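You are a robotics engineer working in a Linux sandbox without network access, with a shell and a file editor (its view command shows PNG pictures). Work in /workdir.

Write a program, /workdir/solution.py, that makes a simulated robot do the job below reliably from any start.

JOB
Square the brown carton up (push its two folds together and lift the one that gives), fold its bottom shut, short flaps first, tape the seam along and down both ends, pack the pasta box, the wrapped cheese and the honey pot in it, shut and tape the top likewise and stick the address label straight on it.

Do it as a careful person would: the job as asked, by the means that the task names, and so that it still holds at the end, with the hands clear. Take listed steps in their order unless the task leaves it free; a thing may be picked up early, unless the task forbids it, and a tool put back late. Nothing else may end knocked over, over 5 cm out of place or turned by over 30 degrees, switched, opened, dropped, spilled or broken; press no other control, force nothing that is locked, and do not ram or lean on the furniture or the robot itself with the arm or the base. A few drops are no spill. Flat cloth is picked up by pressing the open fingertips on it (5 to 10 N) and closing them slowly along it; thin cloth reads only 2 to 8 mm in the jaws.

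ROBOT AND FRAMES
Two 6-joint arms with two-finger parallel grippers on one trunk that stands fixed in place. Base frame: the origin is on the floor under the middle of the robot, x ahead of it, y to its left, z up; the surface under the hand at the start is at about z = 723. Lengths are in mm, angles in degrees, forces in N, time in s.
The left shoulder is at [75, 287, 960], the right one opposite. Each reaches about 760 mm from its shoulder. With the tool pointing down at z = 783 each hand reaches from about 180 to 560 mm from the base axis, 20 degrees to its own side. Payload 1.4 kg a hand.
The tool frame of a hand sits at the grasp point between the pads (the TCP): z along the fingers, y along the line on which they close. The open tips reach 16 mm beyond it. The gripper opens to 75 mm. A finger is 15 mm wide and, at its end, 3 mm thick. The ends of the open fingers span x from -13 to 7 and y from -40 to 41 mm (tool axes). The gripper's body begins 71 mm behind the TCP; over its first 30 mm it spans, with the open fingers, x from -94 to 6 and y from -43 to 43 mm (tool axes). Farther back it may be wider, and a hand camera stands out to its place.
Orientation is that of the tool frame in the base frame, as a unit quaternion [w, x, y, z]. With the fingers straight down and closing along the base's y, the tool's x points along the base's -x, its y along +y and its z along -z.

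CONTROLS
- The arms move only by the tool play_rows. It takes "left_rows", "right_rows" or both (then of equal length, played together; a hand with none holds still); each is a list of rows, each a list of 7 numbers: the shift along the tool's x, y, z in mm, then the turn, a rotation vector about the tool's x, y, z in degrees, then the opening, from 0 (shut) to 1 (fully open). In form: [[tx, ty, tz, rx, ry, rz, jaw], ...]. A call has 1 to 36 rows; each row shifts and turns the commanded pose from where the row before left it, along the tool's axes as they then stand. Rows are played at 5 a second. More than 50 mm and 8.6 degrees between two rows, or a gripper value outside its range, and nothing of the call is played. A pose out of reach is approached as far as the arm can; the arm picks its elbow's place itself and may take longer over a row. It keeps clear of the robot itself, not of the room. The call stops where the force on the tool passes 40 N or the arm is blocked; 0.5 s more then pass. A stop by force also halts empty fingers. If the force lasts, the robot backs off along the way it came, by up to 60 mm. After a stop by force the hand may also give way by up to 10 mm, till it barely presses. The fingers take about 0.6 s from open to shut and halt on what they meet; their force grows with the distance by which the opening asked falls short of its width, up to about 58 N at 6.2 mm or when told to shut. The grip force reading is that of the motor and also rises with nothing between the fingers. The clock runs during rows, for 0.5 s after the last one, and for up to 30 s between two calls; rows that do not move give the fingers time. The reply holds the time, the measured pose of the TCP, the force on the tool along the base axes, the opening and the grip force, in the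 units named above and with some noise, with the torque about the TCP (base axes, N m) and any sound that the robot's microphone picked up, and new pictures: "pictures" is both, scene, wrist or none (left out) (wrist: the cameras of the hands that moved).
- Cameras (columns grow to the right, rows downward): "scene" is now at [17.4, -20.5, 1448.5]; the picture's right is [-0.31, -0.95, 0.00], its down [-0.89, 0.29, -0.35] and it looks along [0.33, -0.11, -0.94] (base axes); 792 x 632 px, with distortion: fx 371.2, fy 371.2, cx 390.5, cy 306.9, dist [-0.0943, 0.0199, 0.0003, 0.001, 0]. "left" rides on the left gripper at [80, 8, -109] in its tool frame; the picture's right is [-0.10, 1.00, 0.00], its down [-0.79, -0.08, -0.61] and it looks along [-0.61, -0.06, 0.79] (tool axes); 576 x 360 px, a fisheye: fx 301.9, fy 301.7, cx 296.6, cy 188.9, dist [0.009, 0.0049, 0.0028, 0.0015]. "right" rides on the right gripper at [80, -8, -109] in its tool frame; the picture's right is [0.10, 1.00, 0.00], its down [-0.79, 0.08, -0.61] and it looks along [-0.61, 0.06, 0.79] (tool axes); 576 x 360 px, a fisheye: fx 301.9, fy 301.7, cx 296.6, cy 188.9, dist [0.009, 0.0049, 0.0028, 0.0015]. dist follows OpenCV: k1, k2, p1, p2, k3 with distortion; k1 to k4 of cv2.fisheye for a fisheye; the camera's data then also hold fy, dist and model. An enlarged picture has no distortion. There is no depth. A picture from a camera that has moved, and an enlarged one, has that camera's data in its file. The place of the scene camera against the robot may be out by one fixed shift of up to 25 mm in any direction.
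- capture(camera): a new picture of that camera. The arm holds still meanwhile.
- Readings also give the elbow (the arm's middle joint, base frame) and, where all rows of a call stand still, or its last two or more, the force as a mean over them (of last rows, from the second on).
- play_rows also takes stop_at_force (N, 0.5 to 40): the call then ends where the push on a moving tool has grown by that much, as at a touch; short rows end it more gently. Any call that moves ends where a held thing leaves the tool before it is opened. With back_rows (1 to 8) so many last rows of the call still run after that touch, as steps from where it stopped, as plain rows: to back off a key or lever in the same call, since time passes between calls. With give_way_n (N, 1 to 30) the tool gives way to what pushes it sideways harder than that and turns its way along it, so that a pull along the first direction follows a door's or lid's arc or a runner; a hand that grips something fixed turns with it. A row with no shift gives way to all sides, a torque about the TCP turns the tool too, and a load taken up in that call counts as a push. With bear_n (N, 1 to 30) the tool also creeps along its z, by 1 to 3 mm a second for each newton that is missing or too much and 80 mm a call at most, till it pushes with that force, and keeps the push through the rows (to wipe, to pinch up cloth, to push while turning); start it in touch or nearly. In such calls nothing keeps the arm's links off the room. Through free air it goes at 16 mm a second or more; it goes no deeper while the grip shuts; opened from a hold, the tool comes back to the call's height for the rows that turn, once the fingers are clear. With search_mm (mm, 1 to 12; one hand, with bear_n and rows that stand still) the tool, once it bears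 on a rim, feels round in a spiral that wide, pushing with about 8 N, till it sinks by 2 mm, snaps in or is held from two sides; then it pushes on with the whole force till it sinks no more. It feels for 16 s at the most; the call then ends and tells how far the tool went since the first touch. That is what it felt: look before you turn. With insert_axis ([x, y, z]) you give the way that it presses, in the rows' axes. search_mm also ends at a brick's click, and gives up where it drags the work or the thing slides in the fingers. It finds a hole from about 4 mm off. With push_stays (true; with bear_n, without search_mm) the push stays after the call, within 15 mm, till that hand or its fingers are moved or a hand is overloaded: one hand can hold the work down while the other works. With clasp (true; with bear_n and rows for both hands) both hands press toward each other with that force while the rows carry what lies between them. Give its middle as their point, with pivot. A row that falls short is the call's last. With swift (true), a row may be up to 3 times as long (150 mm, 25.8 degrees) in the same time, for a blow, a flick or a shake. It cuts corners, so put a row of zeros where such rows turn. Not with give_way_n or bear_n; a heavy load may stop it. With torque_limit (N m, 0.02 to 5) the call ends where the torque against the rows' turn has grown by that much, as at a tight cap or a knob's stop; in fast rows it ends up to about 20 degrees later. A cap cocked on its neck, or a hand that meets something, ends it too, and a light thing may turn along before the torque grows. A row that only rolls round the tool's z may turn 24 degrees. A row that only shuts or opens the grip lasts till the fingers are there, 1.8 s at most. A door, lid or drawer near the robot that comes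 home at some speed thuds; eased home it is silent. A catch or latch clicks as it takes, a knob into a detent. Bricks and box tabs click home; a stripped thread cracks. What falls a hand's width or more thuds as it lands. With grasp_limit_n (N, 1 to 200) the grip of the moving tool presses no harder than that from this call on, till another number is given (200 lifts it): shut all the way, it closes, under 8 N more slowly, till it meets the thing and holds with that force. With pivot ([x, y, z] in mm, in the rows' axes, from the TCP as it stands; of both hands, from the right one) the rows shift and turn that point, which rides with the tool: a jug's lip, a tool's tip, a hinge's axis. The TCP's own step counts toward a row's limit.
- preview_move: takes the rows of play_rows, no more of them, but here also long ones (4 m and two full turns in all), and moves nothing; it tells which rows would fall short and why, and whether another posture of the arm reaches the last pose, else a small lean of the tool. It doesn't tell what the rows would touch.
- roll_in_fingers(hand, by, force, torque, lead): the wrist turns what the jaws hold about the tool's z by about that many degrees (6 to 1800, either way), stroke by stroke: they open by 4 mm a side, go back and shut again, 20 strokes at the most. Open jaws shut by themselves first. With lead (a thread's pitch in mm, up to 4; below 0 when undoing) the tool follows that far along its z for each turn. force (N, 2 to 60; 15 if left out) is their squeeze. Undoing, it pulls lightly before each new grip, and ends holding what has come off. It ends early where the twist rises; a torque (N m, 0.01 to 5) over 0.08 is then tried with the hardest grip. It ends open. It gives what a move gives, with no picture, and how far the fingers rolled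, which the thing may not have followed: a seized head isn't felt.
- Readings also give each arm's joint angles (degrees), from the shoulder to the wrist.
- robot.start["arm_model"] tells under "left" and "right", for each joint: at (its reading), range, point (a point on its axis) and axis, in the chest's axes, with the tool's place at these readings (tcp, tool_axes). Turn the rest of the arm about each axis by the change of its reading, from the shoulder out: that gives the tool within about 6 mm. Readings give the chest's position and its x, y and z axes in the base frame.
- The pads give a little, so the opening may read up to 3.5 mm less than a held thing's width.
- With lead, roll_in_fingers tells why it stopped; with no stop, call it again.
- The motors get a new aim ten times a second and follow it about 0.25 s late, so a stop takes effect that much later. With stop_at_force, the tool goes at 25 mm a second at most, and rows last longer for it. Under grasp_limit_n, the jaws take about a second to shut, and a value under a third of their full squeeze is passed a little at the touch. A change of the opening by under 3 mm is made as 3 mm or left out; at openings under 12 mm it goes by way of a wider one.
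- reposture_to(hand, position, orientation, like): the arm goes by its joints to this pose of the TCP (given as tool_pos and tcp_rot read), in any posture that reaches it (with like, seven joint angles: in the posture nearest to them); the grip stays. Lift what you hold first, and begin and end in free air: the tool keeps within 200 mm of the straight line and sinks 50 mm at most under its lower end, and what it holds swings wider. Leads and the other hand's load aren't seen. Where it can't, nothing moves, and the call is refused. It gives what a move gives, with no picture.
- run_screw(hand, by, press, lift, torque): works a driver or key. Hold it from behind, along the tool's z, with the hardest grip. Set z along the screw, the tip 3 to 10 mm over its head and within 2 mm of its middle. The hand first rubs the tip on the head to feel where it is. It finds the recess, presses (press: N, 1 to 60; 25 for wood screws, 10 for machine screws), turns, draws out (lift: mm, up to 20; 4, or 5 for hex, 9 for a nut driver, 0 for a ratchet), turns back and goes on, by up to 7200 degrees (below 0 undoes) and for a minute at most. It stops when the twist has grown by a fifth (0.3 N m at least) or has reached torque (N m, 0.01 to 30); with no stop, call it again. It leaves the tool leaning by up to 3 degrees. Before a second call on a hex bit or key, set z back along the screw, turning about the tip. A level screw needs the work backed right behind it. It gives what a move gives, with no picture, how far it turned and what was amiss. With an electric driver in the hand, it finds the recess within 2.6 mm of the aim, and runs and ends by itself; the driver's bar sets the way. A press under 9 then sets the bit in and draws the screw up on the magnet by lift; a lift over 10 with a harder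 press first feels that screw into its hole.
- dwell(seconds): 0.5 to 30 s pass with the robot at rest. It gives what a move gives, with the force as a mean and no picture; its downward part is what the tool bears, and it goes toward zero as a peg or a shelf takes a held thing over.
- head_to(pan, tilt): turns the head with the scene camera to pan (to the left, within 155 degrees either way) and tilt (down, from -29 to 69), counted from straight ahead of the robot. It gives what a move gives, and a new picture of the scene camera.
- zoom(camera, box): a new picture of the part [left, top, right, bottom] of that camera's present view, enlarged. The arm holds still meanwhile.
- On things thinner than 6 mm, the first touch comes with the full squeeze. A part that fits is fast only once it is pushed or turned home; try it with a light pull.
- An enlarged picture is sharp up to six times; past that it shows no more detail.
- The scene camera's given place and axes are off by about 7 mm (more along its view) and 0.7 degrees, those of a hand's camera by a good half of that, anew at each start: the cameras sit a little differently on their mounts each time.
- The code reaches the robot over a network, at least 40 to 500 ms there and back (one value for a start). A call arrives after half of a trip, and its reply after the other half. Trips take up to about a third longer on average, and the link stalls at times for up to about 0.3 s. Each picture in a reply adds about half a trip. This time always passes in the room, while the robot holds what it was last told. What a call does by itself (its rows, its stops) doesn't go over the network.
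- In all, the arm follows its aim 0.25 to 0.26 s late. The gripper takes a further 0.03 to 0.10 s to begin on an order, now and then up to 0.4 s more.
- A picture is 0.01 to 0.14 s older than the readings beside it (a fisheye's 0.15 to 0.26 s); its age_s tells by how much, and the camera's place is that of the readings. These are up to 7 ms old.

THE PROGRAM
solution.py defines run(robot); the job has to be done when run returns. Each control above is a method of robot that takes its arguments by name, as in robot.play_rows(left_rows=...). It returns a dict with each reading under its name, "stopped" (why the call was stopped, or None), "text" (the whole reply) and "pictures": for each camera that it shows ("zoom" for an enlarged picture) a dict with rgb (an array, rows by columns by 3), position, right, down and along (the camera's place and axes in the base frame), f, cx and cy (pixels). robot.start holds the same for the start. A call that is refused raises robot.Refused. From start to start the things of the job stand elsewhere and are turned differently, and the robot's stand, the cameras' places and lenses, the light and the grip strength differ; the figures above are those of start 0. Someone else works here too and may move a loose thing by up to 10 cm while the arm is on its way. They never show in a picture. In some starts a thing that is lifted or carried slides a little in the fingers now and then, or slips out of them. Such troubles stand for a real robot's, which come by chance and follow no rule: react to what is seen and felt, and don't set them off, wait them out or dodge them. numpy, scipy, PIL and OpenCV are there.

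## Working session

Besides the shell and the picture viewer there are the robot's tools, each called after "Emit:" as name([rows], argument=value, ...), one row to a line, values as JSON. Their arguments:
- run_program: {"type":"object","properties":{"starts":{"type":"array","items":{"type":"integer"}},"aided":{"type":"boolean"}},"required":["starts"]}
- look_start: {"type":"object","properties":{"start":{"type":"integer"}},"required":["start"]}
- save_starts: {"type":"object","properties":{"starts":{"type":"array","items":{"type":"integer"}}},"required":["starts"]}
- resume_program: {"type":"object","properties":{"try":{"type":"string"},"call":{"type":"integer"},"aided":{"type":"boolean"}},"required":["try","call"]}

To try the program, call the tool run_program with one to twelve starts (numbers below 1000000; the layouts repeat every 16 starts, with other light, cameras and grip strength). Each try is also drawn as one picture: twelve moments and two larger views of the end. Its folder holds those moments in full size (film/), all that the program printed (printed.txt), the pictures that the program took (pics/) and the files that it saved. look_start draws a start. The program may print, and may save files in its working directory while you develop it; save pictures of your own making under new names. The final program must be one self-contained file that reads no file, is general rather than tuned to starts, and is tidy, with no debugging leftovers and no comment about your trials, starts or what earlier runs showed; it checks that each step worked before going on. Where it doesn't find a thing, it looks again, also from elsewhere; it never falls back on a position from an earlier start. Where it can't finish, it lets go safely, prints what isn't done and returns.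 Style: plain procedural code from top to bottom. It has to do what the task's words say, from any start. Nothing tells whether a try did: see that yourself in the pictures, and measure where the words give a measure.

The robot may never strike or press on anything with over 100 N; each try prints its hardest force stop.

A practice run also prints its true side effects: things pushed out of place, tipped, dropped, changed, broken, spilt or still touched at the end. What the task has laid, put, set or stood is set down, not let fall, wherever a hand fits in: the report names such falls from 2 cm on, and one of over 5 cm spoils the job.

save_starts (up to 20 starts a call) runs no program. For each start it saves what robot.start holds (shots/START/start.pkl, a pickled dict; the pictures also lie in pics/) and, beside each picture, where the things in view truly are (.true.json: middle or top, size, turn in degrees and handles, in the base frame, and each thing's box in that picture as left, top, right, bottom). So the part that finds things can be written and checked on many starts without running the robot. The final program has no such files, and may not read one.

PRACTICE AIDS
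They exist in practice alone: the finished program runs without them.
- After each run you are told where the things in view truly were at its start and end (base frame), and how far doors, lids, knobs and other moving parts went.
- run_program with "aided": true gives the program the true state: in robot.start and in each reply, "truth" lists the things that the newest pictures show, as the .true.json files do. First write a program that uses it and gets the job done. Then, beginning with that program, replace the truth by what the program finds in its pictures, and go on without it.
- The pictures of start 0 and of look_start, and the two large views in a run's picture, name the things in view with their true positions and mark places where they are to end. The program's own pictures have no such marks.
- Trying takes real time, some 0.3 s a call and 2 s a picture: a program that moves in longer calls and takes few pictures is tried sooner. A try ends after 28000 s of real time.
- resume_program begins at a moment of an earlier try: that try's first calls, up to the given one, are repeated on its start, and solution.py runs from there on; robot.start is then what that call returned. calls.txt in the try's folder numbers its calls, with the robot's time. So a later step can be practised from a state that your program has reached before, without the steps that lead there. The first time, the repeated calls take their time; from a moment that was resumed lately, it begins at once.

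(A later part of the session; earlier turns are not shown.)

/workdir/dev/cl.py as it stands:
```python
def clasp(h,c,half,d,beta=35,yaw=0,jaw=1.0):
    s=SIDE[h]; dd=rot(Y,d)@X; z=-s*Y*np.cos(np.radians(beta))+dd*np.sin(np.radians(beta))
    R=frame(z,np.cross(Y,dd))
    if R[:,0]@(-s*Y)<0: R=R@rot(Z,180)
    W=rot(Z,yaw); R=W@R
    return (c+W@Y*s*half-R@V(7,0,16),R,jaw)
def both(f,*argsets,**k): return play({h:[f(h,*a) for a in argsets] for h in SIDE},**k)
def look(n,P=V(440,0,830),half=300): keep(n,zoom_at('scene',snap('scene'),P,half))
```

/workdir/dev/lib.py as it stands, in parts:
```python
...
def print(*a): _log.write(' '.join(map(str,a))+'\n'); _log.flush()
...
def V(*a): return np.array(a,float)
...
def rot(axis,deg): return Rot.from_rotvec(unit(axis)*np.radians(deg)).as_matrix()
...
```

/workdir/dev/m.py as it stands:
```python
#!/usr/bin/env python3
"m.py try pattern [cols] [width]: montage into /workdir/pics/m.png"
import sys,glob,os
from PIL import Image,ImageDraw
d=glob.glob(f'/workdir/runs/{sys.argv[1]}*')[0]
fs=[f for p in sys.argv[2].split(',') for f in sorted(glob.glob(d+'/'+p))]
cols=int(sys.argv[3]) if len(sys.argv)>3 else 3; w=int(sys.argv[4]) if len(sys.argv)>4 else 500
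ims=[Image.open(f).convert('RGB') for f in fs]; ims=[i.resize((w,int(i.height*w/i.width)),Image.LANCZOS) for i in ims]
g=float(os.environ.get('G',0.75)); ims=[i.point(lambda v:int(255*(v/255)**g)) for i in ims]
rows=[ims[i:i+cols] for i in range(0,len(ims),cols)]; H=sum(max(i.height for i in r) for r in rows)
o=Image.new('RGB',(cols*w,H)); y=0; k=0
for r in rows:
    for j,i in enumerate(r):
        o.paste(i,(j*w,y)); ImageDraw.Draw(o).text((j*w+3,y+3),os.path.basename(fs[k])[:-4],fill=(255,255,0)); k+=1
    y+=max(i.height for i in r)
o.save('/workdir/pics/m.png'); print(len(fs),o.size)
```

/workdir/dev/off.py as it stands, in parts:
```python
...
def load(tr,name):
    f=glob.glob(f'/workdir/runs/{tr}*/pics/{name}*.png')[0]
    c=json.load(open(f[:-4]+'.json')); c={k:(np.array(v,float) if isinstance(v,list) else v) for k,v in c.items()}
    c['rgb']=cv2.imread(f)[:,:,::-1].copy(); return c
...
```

Emit:
resume_program(try="020_start10", call=155, aided=true)

```text
start 10: the program ran to its end; ended at 340 s after 17 calls; force stops 0; side effects: parcel left is still touched; parcel left bottom is still touched; parcel right bottom is still touched; picture: runs/029_start10/film.png
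truly, at the start (base frame, mm): pasta box middle [517.0, 396.0, 750.0], turned 133.0 degrees; brown carton inside top [407.0, 114.0, 806.0], turned -91.0 degrees; wrapped cheese middle [321.0, 364.0, 740.0], turned 144.0 degrees; honey pot middle [398.0, -456.0, 751.0], turned 46.0 degrees; address label middle [665.0, 279.0, 795.0], turned -112.0 degrees; brown carton back bottom flap middle [356.0, -45.0, 734.0], turned to 0.0 degrees (shut 90.0, open 0.0); brown carton front bottom flap middle [360.0, 115.0, 725.0], turned to 0.0 degrees (shut 90.0, open 0.0); brown carton back wall middle [448.0, -47.0, 734.0], turned to 178.0 degrees (shut 90.0, open 0.0); brown carton left bottom flap middle [365.0, 155.0, 731.0], turned to 0.0 degrees (shut 90.0, open 0.0); brown carton left wall middle [452.0, 153.0, 731.0], turned to 2.0 degrees (shut 90.0, open 0.0); brown carton back top flap middle [539.0, -50.0, 734.0], turned to 0.0 degrees (shut 90.0, open 0.0); brown carton front top flap middle [543.0, 110.0, 725.0], turned to 0.0 degrees (shut 90.0, open 0.0); brown carton left top flap middle [540.0, 150.0, 731.0], turned to 0.0 degrees (shut 90.0, open 0.0); red tape gun middle [443.0, -330.0, 749.0], turned 4.0 degrees
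truly, at the end (base frame, mm): brown carton middle [485.0, 13.0, 772.0], turned -94.0 degrees; pasta box middle [517.0, 396.0, 750.0], turned 133.0 degrees; wrapped cheese middle [321.0, 364.0, 740.0], turned 144.0 degrees; address label middle [665.0, 279.0, 795.0], turned -112.0 degrees; brown carton left bottom flap middle [407.0, 136.0, 901.0], turned to 0.6 degrees (shut 90.0, open 0.0); brown carton left wall middle [494.0, 130.0, 901.0], turned to 117.5 degrees (shut 90.0, open 0.0); brown carton right wall middle [477.0, -94.0, 806.0], turned to 117.5 degrees (shut 90.0, open 0.0); brown carton right bottom flap middle [390.0, -87.0, 806.0], turned to -0.1 degrees (shut 90.0, open 0.0); brown carton right top flap middle [564.0, -101.0, 806.0], turned to -0.1 degrees (shut 90.0, open 0.0); brown carton left top flap middle [581.0, 122.0, 901.0], turned to 0.7 degrees (shut 90.0, open 0.0); brown carton back bottom flap middle [395.0, 30.0, 935.0], turned to 0.1 degrees (shut 90.0, open 0.0); brown carton back wall middle [486.0, 23.0, 935.0], turned to 62.5 degrees (shut 90.0, open 0.0); brown carton front bottom flap middle [394.0, 20.0, 773.0], turned to 1.0 degrees (shut 90.0, open 0.0); brown carton back top flap middle [577.0, 16.0, 935.0], turned to 0.1 degrees (shut 90.0, open 0.0); brown carton front top flap middle [576.0, 5.0, 773.0], turned to 1.0 degrees (shut 90.0, open 0.0); red tape gun middle [443.0, -331.0, 749.0], turned 4.0 degrees
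truly, parts that move: brown carton back bottom flap turns from 90 (shut) to 0 (open) degrees: 0 at the start, 0 to 0.1 on the way, 0.1 at the end; brown carton front bottom flap turns from 90 (shut) to 0 (open) degrees: 0 at the start, 0 to 1.2 on the way, 1 at the end; brown carton back wall turns from 90 (shut) to 0 (open) degrees: 178 at the start, 62.5 to 178 on the way, 62.5 at the end; brown carton left bottom flap turns from 90 (shut) to 0 (open) degrees: 0 at the start, -1.2 to 0.6 on the way, 0.6 at the end; brown carton left wall turns from 90 (shut) to 0 (open) degrees: 2 at the start, 2 to 117.5 on the way, 117.5 at the end; brown carton back top flap turns from 90 (shut) to 0 (open) degrees: 0 at the start, 0 to 0.1 on the way, 0.1 at the end; brown carton front top flap turns from 90 (shut) to 0 (open) degrees: 0 at the start, 0 to 1 on the way, 1 at the end; brown carton left top flap turns from 90 (shut) to 0 (open) degrees: 0 at the start, 0 to 0.7 on the way, 0.7 at the end
```

```bash
cd /workdir; cat runs/029*/log.txt;  python3 dev/m.py 029 'a*.png' 3 500
```

```text
[452.5  25.  806. ]
clasp [458.8 157.5 806.6] [ 448.  -108.6  815.1] [-2.2 21.5  4.1] [ -1.6 -24.4   6.8] 90.4 [465. 144. 807.] [ 467. -100.  807.] [-87.   0.   0.]
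up [462.4 156.7 860.6] [ 457.2 -109.8  866.8] [ 2.6 14.8 -6.5] [  3.5 -15.3  -6.9] 91.0 [469. 143. 859.] [ 476. -100.  855.] [-87.  -1.   1.]
d25 [462.  156.8 859.8] [ 456.8 -110.2  866.1] [ 2.3 14.7 -6.2] [  4.4 -15.5  -7. ] 91.0 [469. 143. 858.] [ 476. -100.  854.] [-88.  -2.   1.]
d27 [463.3 154.7 865.4] [ 452.8 -107.3  867.1] [ 1.2  9.7 -3.3] [ 1.  -9.3 -4.8] 103.9 [469. 140. 865.] [477. -96. 807.] [-88.  -2.  -1.]
d29 [464.3 154.8 867.4] [ 452.7 -107.   865.9] [ 0.2  7.6 -3.4] [-0.3 -9.5 -5.2] 104.4 [470. 140. 866.] [477. -96. 807.] [-88.  -2.   0.]
d31 [464.4 154.8 868. ] [ 452.6 -106.6  865.7] [ 0.2  8.3 -4.2] [ 3.7 -9.8 -4.7] 104.7 [470. 140. 867.] [477. -96. 807.] [-88.  -2.   0.]
d34 [465.7 155.1 869.4] [ 451.7 -105.6  865.6] [ 0.7  7.9 -3. ] [ 0.1 -9.3 -4. ] 105.3 [471. 140. 869.] [477. -96. 807.] [-87.  -2.   0.]
d37 [455.  148.2 865. ] [444.  -99.3 869.9] [ 0.   1.1 -4.9] [ 2.6 -2.  -5.1] 117.0 [495. 130. 900.] [477. -94. 806.] [-87.   6.   0.]
d40 [454.6 147.9 865.1] [443.9 -99.1 870.7] [ 0.8  2.1 -4.9] [-1.1  0.  -5.6] 117.4 [494. 130. 901.] [477. -94. 806.] [-87.   6.   0.]
6 (1500, 624)
```

View /workdir/pics/m.png

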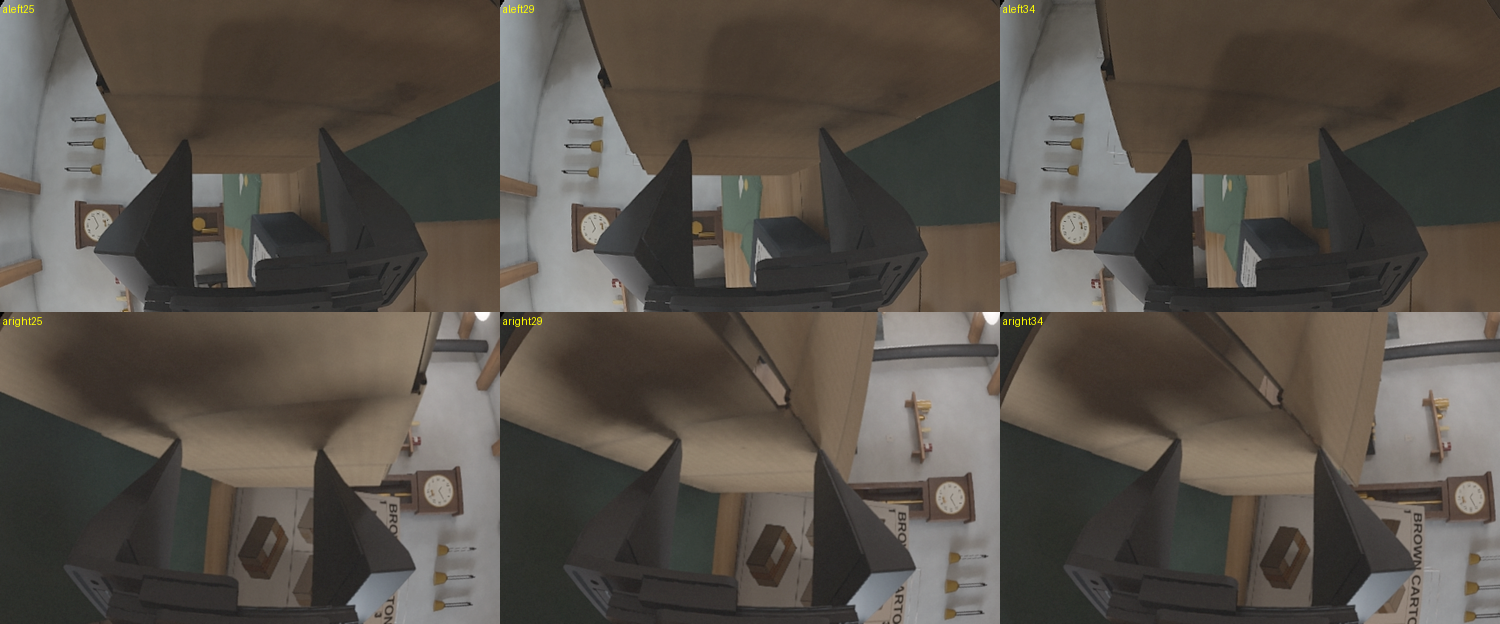

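```bash
cd /workdir/dev
cat > s4.py <<'E'
exec(open('off.py').read())
LAY={}
for s in range(16):
    th={}
    for f in glob.glob(f'/workdir/shots/{s}/pics/*.true.json'):
        for e in json.load(open(f))['things']: th[e['name'].replace('brown carton ','')]=e
    e=th['inside']; yaw=e['yaw']+90; u=rot(Z,yaw)@X; v=np.cross(Z,u); C=V(*e['top'][:2],723)+u*44.5
    LAY[s]=(C,yaw,th)
    if __name__=='__main__':
        print(s,C[:2].round(),yaw,end=' | ')
        for n in ('pasta box','wrapped cheese','label feeder','address label','red tape gun','honey pot','carton leaflet'):
            if n in th:
                d=V(*th[n]['centre'])-C; print(n.split()[-1][:4] if n!='pasta box' else 'past',round(d@u),round(d@v),round(th[n]['yaw']-yaw),end=' | ')
        print()
E
python3 s4.py
```

```text
0 [354. -35.] 0.0 | past -14 245 -87 | chee -124 235 -147 | feed 152 235 -90 | labe 126 235 -90 | gun 4 -385 0 | pot -38 -524 -86 | 
1 [347. -34.] 19.0 | past 246 350 -44 | chee 71 312 -93 | feed 367 105 -106 | labe 342 112 -106 | gun -56 -343 -19 | pot -224 -436 83 | 
2 [543.  92.] -26.0 | past -152 175 40 | chee -294 231 -46 | labe 80 260 -53 | gun 147 -357 25 | pot 213 -446 27 | 
3 [506. 137.] -10.0 | past 16 286 116 | chee -189 277 62 | labe 221 210 -74 | gun 85 -379 6 | pot 2 -534 -162 | 
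4 [381. -36.] -9.0 | past -57 291 -73 | chee -129 426 -4 | feed 153 347 -61 | labe 130 334 -61 | gun 73 -351 18 | pot 106 -497 -24 | 
5 [348.  25.] 21.0 | past 165 323 -81 | chee 42 296 -93 | feed 335 183 -102 | labe 310 189 -102 | gun -73 -366 -25 | pot -244 -448 32 | 
6 [367.  32.] 7.0 | past 77 340 102 | chee -55 289 -99 | feed 231 278 -120 | labe 209 291 -120 | gun 7 -362 -8 | pot -117 -505 76 | 
7 [317.  16.] 6.0 | past 112 245 10 | chee -14 310 -170 | feed 301 278 -118 | labe 279 290 -118 | gun 55 -343 -6 | pot -27 -467 53 | 
8 [504. 115.] 0.0 | past -112 362 -6 | chee -90 210 -175 | feed 152 235 -90 | labe 126 235 -90 | gun 4 -385 0 | pot -128 -568 50 | 
9 [466. 163.] 9.0 | past 114 284 12 | chee -25 314 11 | feed 240 190 -103 | labe 214 195 -103 | gun 0 -396 -8 | pot -165 -536 -174 | 
10 [451. 113.] -1.0 | past 61 284 134 | chee -135 248 145 | labe 211 169 -111 | gun -1 -443 5 | pot -44 -570 47 | 
11 [423. 156.] 15.0 | past 28 272 120 | chee 85 389 14 | labe 163 231 -130 | gun -122 -365 -12 | pot -202 -493 -114 | 
12 [450.  67.] 3.0 | past 75 355 86 | chee -47 259 -139 | feed 251 230 -98 | labe 226 234 -98 | gun 18 -391 -3 | pot 1 -544 -90 | 
13 [454.  65.] 0.0 | past 16 221 88 | chee -114 224 23 | feed 152 235 -90 | labe 126 235 -90 | gun 4 -385 0 | pot -80 -496 39 | 
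14 [404.  65.] 0.0 | past 20 273 160 | chee -122 342 38 | feed 152 235 -90 | labe 126 235 -90 | gun 4 -385 0 | pot -80 -513 -25 | 
15 [433. 109.] -8.0 | past -169 203 64 | chee -165 339 -82 | feed 68 266 -74 | labe 42 259 -74 | gun 52 -401 7 | pot 79 -548 121 | 
```

```bash
cd /workdir; ls dev; ls runs | tail -20; cat dev/lib.py
```

```text
b.py
cl.py
gunlib.py
kin.py
lib.py
m.py
off.py
s1.py
s2.py
s3.py
s4.py
t1.py
t10.py
t11.py
t12.py
t13.py
t14.py
t2.py
t3.py
t4.py
t5.py
t6.py
t7.py
t8.py
t9.py
010_start10
011_start10
012_start10
013_start10
014_start10
015_start8
016_start10
017_start10
018_start10
019_start10
020_start10
021_start10
022_start10
023_start10
024_start10
025_start10
026_start10
027_start10
028_start10
029_start10
import cv2, pickle, json
np.set_printoptions(precision=1,suppress=True,linewidth=200)
_log=open('log.txt','w')
def print(*a): _log.write(' '.join(map(str,a))+'\n'); _log.flush()
robot=None; last=None; CMD={}; JAW={}; NCALL=[0]; S={}
X,Y,Z=np.eye(3)
def V(*a): return np.array(a,float)
def unit(v): v=np.array(v,float); return v/np.linalg.norm(v)
def rot(axis,deg): return Rot.from_rotvec(unit(axis)*np.radians(deg)).as_matrix()
def quat_R(q): return Rot.from_quat([q[1],q[2],q[3],q[0]]).as_matrix()
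def frame(z,y):
    z=unit(z); y=unit(np.array(y,float)-z*(z@np.array(y,float))); return np.column_stack([np.cross(y,z),y,z])
DOWN=frame(-Z,Y)
def down(yaw=0,pitch=0,roll=0):
    "yaw about base z; pitch>0: fingers point ahead; roll>0: fingers point left"
    return rot(Z,yaw)@rot(X,roll)@rot(Y,-pitch)@DOWN
def pos(h): return np.array(last[h+'_tool_pos'],float)
def ori(h): return quat_R(last[h+'_tcp_rot'])
def force(h): return np.array(last[h+'_ft_force'],float)
def gap(h): return last[h+'_finger_gap']
TRUTH={}
def note(r):
    global last
    if 'left_tool_pos' in r: last=r
    for e in r.get('truth') or []: TRUTH[e['name'].replace('brown carton ','')]=e
    return r
def call(name,**k):
    r=note(getattr(robot,name)(**k)); NCALL[0]+=1; return r
def begin(rb,state=None):
    global robot
    robot=rb; note(rb.start)
    for h in SIDE:
        if last is not None: CMD[h]=(pos(h),ori(h)); JAW[h]=1.0
    if state:
        CMD.update(state['CMD']); JAW.update(state['JAW']); NCALL[0]=state['n']; S.update(state['S'])
        for k,v in state['T'].items(): TRUTH.setdefault(k,v)
def mark(name):
    call('dwell',seconds=0.5)
    pickle.dump(dict(CMD=CMD,JAW=JAW,n=NCALL[0],S=S,T=TRUTH),open(f'mark_{name}.pkl','wb')); print('MARK',name,NCALL[0])
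def angle(A,B): return np.degrees(np.linalg.norm(Rot.from_matrix(A.T@B).as_rotvec()))
def play(paths,mm=25,deg=6,**opt):
    """paths: hand -> list of (p,R,jaw), same length for both"""
    cur={h:(*CMD[h],JAW[h]) for h in paths}; seq={h:[] for h in paths}
    for i in range(len(next(iter(paths.values())))):
        tg={}
        for h in paths:
            w=list(paths[h][i])+[None,None,None]
            tg[h]=tuple(cur[h][k] if w[k] is None else (np.array(w[k],float) if k<2 else w[k]) for k in range(3))
        n=max(1,*[int(np.ceil(max(np.linalg.norm(tg[h][0]-cur[h][0])/mm,angle(cur[h][1],tg[h][1])/deg)-1e-6)) for h in paths])
        for h in paths:
            (p0,R0,j0),(p1,R1,j1)=cur[h],tg[h]; rv=Rot.from_matrix(R0.T@R1).as_rotvec()
            for k in range(1,n+1): seq[h].append((p0+(p1-p0)*k/n,R0@Rot.from_rotvec(rv*k/n).as_matrix(),j0+(j1-j0)*k/n))
            cur[h]=tg[h]
    N=len(next(iter(seq.values()))); pics=opt.pop('pictures',None)
    for h in paths:
        m=[ik(h,p,R) for p,R,j in seq[h]]; k=int(np.argmin([a[1] for a in m]))
        if m[k][1]<0: print('  !! reach',h,seq[h][k][0],m[k][0],round(m[k][1],1))
    gaps=[ball_gap(*[arm_balls(h,*(seq[h][k] if h in seq else (*CMD[h],JAW[h]))) for h in SIDE]) for k in range(0,N,1)]
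    if min(gaps)<5: print('  !! arms',round(min(gaps)),'at row',int(np.argmin(gaps)),'of',N,'call',NCALL[0]+1)
    for a in range(0,N,36):
        kw=dict(opt)
        if pics and a+36>=N: kw['pictures']=pics
        for h in paths:
            rows=[]; p,R=CMD[h]
            for q,Q,j in seq[h][a:a+36]:
                rows.append([*map(float,R.T@(q-p)),*map(float,np.degrees(Rot.from_matrix(R.T@Q).as_rotvec())),float(np.clip(j,0,1))]); p,R=q,Q
            CMD[h]=(p,R); JAW[h]=j; kw[h+'_rows']=rows
        r=call('play_rows',**kw)
        extra(r)
        if r['stopped'] or 'out of reach' in r['text']:
            for h in paths: CMD[h]=(pos(h),ori(h))
            break
    return r
def go(h,p=None,R=None,jaw=None,**k): return play({h:[(p,R,jaw)]},**k)
def show(tag,*hs):
    for h in hs or SIDE:
        print(f'{tag} #{NCALL[0]} {h[0]} p',pos(h),'d',pos(h)-CMD[h][0],'dR',np.degrees(Rot.from_matrix(ori(h)@CMD[h][1].T).as_rotvec()),'F',force(h),'gap',gap(h))
def extra(r):
    t=[l for l in r['text'].split('\n') if not l.startswith(('clock','stops so','left_','right_','chest','head','pictures','left joints','right joints'))]
    if t: print('  TEXT',NCALL[0],' | '.join(t)[:300])
def project(c,P):
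    d=np.array(P,float)-c['position']; x,y,z=d@c['right'],d@c['down'],d@c['along']; k=c.get('dist')
    if c.get('model')=='fisheye':
        r=np.hypot(x,y)+1e-9; t=np.arctan2(r,z); t2=t*t; s=t*(1+t2*(k[0]+t2*(k[1]+t2*(k[2]+t2*k[3]))))/r; x,y=x*s,y*s
    else:
        x,y=x/z,y/z
        if k is not None and len(k):
            r2=x*x+y*y; s=1+r2*(k[0]+r2*(k[1]+r2*k[4])); x,y=x*s+2*k[2]*x*y+k[3]*(r2+2*x*x),y*s+k[2]*(r2+2*y*y)+2*k[3]*x*y
    return np.stack([c['cx']+c['f']*x,c['cy']+c.get('fy',c['f'])*y],-1)
def snap(cam): return call('capture',camera=cam)['pictures'][cam]
def zoom_at(cam,c,P,half):
    u,v=project(c,P); H,W=c['rgb'].shape[:2]; w=min(half*c['f']/np.linalg.norm(P-c['position']),W/2-1); hh=w*H/W
    u=np.clip(u,w,W-w); v=np.clip(v,hh,H-hh)
    return call('zoom',camera=cam,box=[int(u-w),int(v-hh),int(u+w),int(v+hh)])['pictures']['zoom']
def keep(name,c): cv2.imwrite(name+'.png',c['rgb'][:,:,::-1])
def camera_pose(h,target,direction,dist,up=Z):
    "tool pose that puts the hand camera at dist from target, looking along direction"
    s=SIDE[h]; a=unit(direction); d=unit(-np.array(up,float)+a*(a@np.array(up,float))); r=np.cross(d,a)
    C=np.column_stack([[-0.10*s,0.995,0],[-0.787,-0.08*s,-0.612],[-0.609,-0.061*s,0.791]]); u,_,vt=np.linalg.svd(C); C=u@vt
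    R=np.column_stack([r,d,a])@C.T
    return np.array(target,float)-a*dist-R@V(80,8*s,-109),R
def flaps():
    g=lambda k:f"{TRUTH[k]['now']:.0f}" if k in TRUTH else '?'
    print('   wall',lw(),'| B lrfb',*[g(f'{a} bottom flap') for a in('left','right','front','back')],'| T',*[g(f'{a} top flap') for a in('left','right','front','back')])
def T(n,k='centre'): return np.array(TRUTH[n][k],float)
def tipto(P,R,fy=0): return np.array(P,float)-R@V(-3,fy,16)
def tip(h,fy=0): return pos(h)+ori(h)@V(-3,fy,16)
def tflat():
    u=unit(T('front top flap','pivot')-T('front bottom flap','pivot')); C=(T('front top flap','pivot')+T('front bottom flap','pivot'))/2
    return C,u
def walls():
    return {k.replace('bottom','B').replace('top','T').replace(' flap',''):round(e['now']) for k,e in TRUTH.items() if 'now' in e}
def lw(): return round(TRUTH['left wall']['now']) if 'left wall' in TRUTH else None
def settle(tg,n=2,mask=V(1,1,1),gain=1.0):
    "tg: hand -> wanted TCP place; corrects the command by what the readings lack"
    for i in range(n):
        e={h:(tg[h]-pos(h))*mask for h in tg}
        if max(np.abs(x).max() for x in e.values())<0.7: break
        play({h:[(CMD[h][0]+gain*e[h],)] for h in tg})
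def lw(): return TRUTH['left wall']['now'] if 'left wall' in TRUTH else None
def away(): call('head_to',pan=150,tilt=0)
```

```bash
cd /workdir; cat dev/kin.py dev/b.py dev/m.py dev/gunlib.py dev/cl.py dev/t8.py dev/t10.py dev/t13.py
```

```text
import numpy as np
from scipy.spatial.transform import Rotation as Rot
SIDE={'left':1,'right':-1}
LO=np.array([-148,-88,2,-88,2,-118.]); HI=np.array([173,118,175,88,178,118.])
L1,L2,L3,L4,OFFX,BEND=264.0,252.2,74.0,166.6,44.0,13.76
def ik(h,p,R):
    """joint angles (deg) of the usual posture, and their least margin to the limits"""
    s=SIDE[h]; w=p+R@np.array([-OFFX,0,-L4])-np.array([60,300*s,960.])
    az=np.arctan2(w[1],w[0]); r=np.hypot(w[0],w[1])-20
    er=np.array([np.cos(az),np.sin(az),0]); n=np.array([-np.sin(az),np.cos(az),0]); z=R[:,2]
    pitch=np.arctan2(z@er,z[2])
    if pitch<-np.pi/4: pitch+=2*np.pi
    q5=np.degrees(np.arccos(np.clip(z@n,-1,1)))
    a5=-np.cos(pitch)*er+np.sin(pitch)*np.array([0,0,1.])
    q6=np.degrees(np.arctan2(a5@R[:,1],-(a5@R[:,0])))
    r4,z4=r-L3*np.sin(pitch),w[2]-L3*np.cos(pitch); d=np.hypot(r4,z4)
    c=(d*d-L1*L1-L2*L2)/(2*L1*L2); over=max(0,d-L1-L2)
    b=np.arccos(np.clip(c,-1,1))
    q2=np.degrees(np.arctan2(r4,z4)-np.arctan2(L2*np.sin(b),L1+L2*np.cos(b))); q3=np.degrees(b)+BEND
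    q=np.array([-s*np.degrees(az),q2,q3,np.degrees(pitch)-q2-q3,90+s*(90-q5),-s*q6])
    return q,min((q-LO).min(),(HI-q).min(),(L1+L2-d)/2)
def arm_balls(h,p,R,jaw=1.0):
    """spheres (x,y,z,r) covering hand and arm"""
    q,_=ik(h,p,R); s=SIDE[h]; az=np.radians(-s*q[0]); er=np.array([np.cos(az),np.sin(az),0]); up=np.array([0,0,1.])
    d=lambda a:np.sin(np.radians(a))*er+np.cos(np.radians(a))*up
    sh=np.array([60,300*s,960.])+20*er; el=sh+L1*d(q[1]); j4=el+L2*d(q[1]+q[2]-BEND); pitch=q[1]+q[2]+q[3]; w=j4+L3*d(pitch); a5=d(pitch-90)
    kn=el+60*d(q[1]+q[2]-90)
    B=[[*(sh+(el-sh)*t),42] for t in np.linspace(0.3,1,5)]+[[*(kn+(j4-kn)*t),36] for t in np.linspace(0,1,7)]
    B+=[[*j4,45],[*((j4+w)/2+a5*35),38],[*(w+a5*50),38],[*w,36]]
    g=jaw*37.5; H=[(-44,0,-135,31),(85,8*s,-122,19),(45,4*s,-128,7),(10,2*s,-130,7),(-78,0,-110,18)]
    H+=[(x,y,-86,20) for x in(-76,-44,-12) for y in(-25,25)]
    for k in(-1,1):
        H+=[(-1,k*(g+1.5),10,6),(-4,k*(g+3),-4,8),(-4,k*(g+6),-22,10),(-22,k*(g+6),-28,10),(-6,k*(g+10),-44,13),(-36,k*(g+10),-46,13),(-6,k*(g+13),-62,14),(-42,k*(g+13),-64,14),(-80,k*(g+13),-66,14)]
    H=np.array(H,float)
    return np.vstack([B,np.column_stack([p+H[:,:3]@R.T,H[:,3]])])
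def ball_gap(A,B): return (np.linalg.norm(A[:,None,:3]-B[None,:,:3],axis=2)-A[:,None,3]-B[None,:,3]).min()
#!/usr/bin/env python3
"b.py step.py [try mark]: builds solution.py"
import sys,pickle,base64,glob
st='STATE=None\n'
if len(sys.argv)>2:
    f=glob.glob(f'/workdir/runs/{sys.argv[2]}*/**/mark_{sys.argv[3]}.pkl',recursive=True)[0]
    raw=open(f,'rb').read(); print(f,'call',pickle.loads(raw)['n'])
    st=f'import base64\nSTATE=pickle.loads(base64.b64decode({base64.b64encode(raw)!r}))\n'
d='/workdir/dev/'
open('/workdir/solution.py','w').write(open(d+'kin.py').read()+open(d+'lib.py').read()+st+''.join(open(d+f+'.py').read() for f in sys.argv[1].replace('.py','').split(',')))
#!/usr/bin/env python3
"m.py try pattern [cols] [width]: montage into /workdir/pics/m.png"
import sys,glob,os
from PIL import Image,ImageDraw
d=glob.glob(f'/workdir/runs/{sys.argv[1]}*')[0]
fs=[f for p in sys.argv[2].split(',') for f in sorted(glob.glob(d+'/'+p))]
cols=int(sys.argv[3]) if len(sys.argv)>3 else 3; w=int(sys.argv[4]) if len(sys.argv)>4 else 500
ims=[Image.open(f).convert('RGB') for f in fs]; ims=[i.resize((w,int(i.height*w/i.width)),Image.LANCZOS) for i in ims]
g=float(os.environ.get('G',0.75)); ims=[i.point(lambda v:int(255*(v/255)**g)) for i in ims]
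rows=[ims[i:i+cols] for i in range(0,len(ims),cols)]; H=sum(max(i.height for i in r) for r in rows)
o=Image.new('RGB',(cols*w,H)); y=0; k=0
for r in rows:
    for j,i in enumerate(r):
        o.paste(i,(j*w,y)); ImageDraw.Draw(o).text((j*w+3,y+3),os.path.basename(fs[k])[:-4],fill=(255,255,0)); k+=1
    y+=max(i.height for i in r)
o.save('/workdir/pics/m.png'); print(len(fs),o.size)
ROLLER=V(234.5,-34,0)
def take_gun(al=40,at=35):
    H=T('red tape gun','handles')[0]; G=rot(Z,TRUTH['red tape gun']['yaw'])
    Rg=rot(Y,-al)@DOWN; g=V(at,0,-3); p=H+G@g; R=G@Rg
    play({'right':[(p+Z*120,R,0.7),(p+Z*40,R,0.7)]}); go('right',p,mm=12); settle({'right':p})
    go('right',jaw=0); play({'right':[(),()]}); show('grip','right')
    S['gun']=(G.T@(pos('right')-H)-ROLLER,G.T@ori('right')); S['gunhome']=(pos('right'),ori('right'))
    go('right',p+Z*220,mm=15); show('up','right'); print(TRUTH['red tape gun'])
def gunpose(P,yaw,psi):
    t=rot(Z,yaw)@X; c,s=np.cos(np.radians(psi)),np.sin(np.radians(psi)); xg=-(c*Z+s*t); yg=-(c*t-s*Z); G=np.column_stack([xg,yg,np.cross(xg,yg)])
    return (np.array(P,float)+G@S['gun'][0],G@S['gun'][1],0)
def roller():
    G=ori('right')@S['gun'][1].T
    return pos('right')-G@S['gun'][0]
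def clasp(h,c,half,d,beta=35,yaw=0,jaw=1.0):
    s=SIDE[h]; dd=rot(Y,d)@X; z=-s*Y*np.cos(np.radians(beta))+dd*np.sin(np.radians(beta))
    R=frame(z,np.cross(Y,dd))
    if R[:,0]@(-s*Y)<0: R=R@rot(Z,180)
    W=rot(Z,yaw); R=W@R
    return (c+W@Y*s*half-R@V(7,0,16),R,jaw)
def both(f,*argsets,**k): return play({h:[f(h,*a) for a in argsets] for h in SIDE},**k)
def look(n,P=V(440,0,830),half=300): keep(n,zoom_at('scene',snap('scene'),P,half))
def run(rb):
    begin(rb,STATE)
    call('head_to',pan=0,tilt=60)
    for k,(rl,rr,hl,hr) in enumerate([(35,35,0.5,6.5),(35,35,0.5,8.5),(35,35,2,5),(35,20,-1,10)]):
        C,u=tflat(); v=np.cross(Z,u); C[2]=723; yaw=np.degrees(np.arctan2(u[1],u[0]))
        def L(a,z): R=down(yaw,0,-rl); return (tipto(C+v*a+Z*z,R),R,0)
        def Rr(a,z): R=down(yaw,0,rr); return (tipto(C+v*a+Z*z,R),R,0)
        play({'left':[L(132,60),L(132,15)],'right':[Rr(-290,60),Rr(-290,15)]})
        play({'left':[L(132,-10)],'right':[Rr(-290,-8)]},mm=8); zl,zr=tip('left')[2]-720,tip('right')[2]-723; print('trial',k,'touch',zl,zr,force('left'),force('right'))
        play({'left':[L(132,zl+hl+3)],'right':[Rr(-290,zr+hr+3)]},mm=8)
        settle({'left':L(132,zl+hl)[0],'right':Rr(-290,zr+hr)[0]},3,Z); print(tip('left'),tip('right'))
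        for i in range(6):
            d=12 if i else 16
            r=play({'left':[(CMD['left'][0]-v*d,)],'right':[(CMD['right'][0]+v*d,)]},mm=4)
            print(i,'tips',tip('left'),tip('right'),'F',force('left'),force('right'),'ang',lw(),tflat()[0],T('back wall')[2])
            if r['stopped'] or lw()>20 or abs(force('right')[1])>20: break
        for i in range(4):
            r=play({'right':[(CMD['right'][0]+Z*8+v*2,)]},mm=4)
            print('up',i,'tips',tip('left'),tip('right'),'F',force('left'),force('right'),'ang',lw(),tflat()[0],T('back wall')[2])
        c=snap('scene'); keep(f'a{k}',zoom_at('scene',c,C+v*120,40)); keep(f'b{k}',zoom_at('scene',c,C-v*280+Z*25,40))
        if lw()>5: break
        play({'right':[(CMD['right'][0]-Z*32,)]},mm=8)
        play({'left':[L(140,10),L(140,60)],'right':[Rr(-295,10),Rr(-295,60)]})
    mark('end')
def run(rb):
    begin(rb,STATE)
    def geo():
        global C,u,v,yaw
        C=T('front bottom flap','pivot'); u=unit(np.cross(T('front bottom flap','axis'),Z)); C=C+u*51; v=np.cross(Z,u); C[2]=723; yaw=np.degrees(np.arctan2(u[1],u[0]))
    geo(); print(C,u)
    G=32
    def F(th,inn,steep=None):
        R=down(yaw,0,32); t=np.radians(th); f=C-v*(120+160*np.cos(t))+Z*(4+160*np.sin(t)); d=unit(C+v*120+Z*4-f)
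        if steep: d=v*np.cos(np.radians(steep))-Z*np.sin(np.radians(steep))
        # lower tip lies on the right wall (or the corner on its face), upper tip on the back wall
        dz=G*np.sin(np.radians(32)); lo=f+Z*(4-dz)+v*(dz/np.tan(np.radians(max(th,58))))-v*4
        return (tipto(lo+d*inn,R,-G/2),R,G/75)
    def L(a,z,rl): R=down(yaw,0,-rl); return (tipto(C+v*a+Z*z,R),R,0)
    go('left',*L(122,-3,50))
    th0=lw(); p,R,j=F(th0,-20); play({'right':[(p+Z*15,R,j),(p,R,j),F(th0,8)]},mm=15)
    for th in (45,60,75,90,100):
        go('right',*F(th,20),mm=10); print(th,'tips',tip('left'),tip('right'),'F',force('left'),force('right'),'ang',lw(),T('front bottom flap','pivot'))
    keep('a0',zoom_at('scene',snap('scene'),C,300))
    go('right',*F(100,15,60),mm=10); print(lw(),force('right'))
    play({'left':[L(150,8,50),L(260,100,45)]},mm=15); print(lw(),force('right'),T('front bottom flap','pivot'))
    mark('a100')
    for th in (110,120,130,135,140):
        go('right',*F(th,12,60),mm=10); print(th,'tips',tip('right'),'F',force('right'),'ang',lw(),T('front bottom flap','pivot'))
    keep('a1',zoom_at('scene',snap('scene'),C,300))
    for th in (120,110,100,90,80):
        go('right',*F(th,-5,60),mm=10); print(th,'back',tip('right'),'F',force('right'),'ang',lw(),T('front bottom flap','pivot'))
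    go('right',CMD['right'][0]+Z*40); go('right',CMD['right'][0]-v*100); print(lw()); call('dwell',seconds=20); print(lw())
    keep('a2',zoom_at('scene',snap('scene'),C,300))
    mark('end')
def run(rb):
    begin(rb,STATE); H=104
    c=(T('left wall')+T('right wall'))/2; print(c)
    def st(k): print(k,pos('left'),pos('right'),force('left'),force('right'),lw(),T('left wall'),T('right wall'),T('left bottom flap')-T('left wall'))
    both(clasp,(c+Z*90,170,50),(c+Z*10,150,25),(c,135,25),mm=20)
    both(clasp,(c,H,25),mm=4); st('clasp')
    both(clasp,(c+Z*60,H,25),mm=8); st('up')
    for k,d in enumerate((25,27,29,31,34,37,40)):
        both(clasp,(c+Z*60,H,d),deg=1); st(f'd{d}')
        if k in (0,2,4):
            for h in SIDE: keep(f'a{h}{d}',snap(h))
    away()
```

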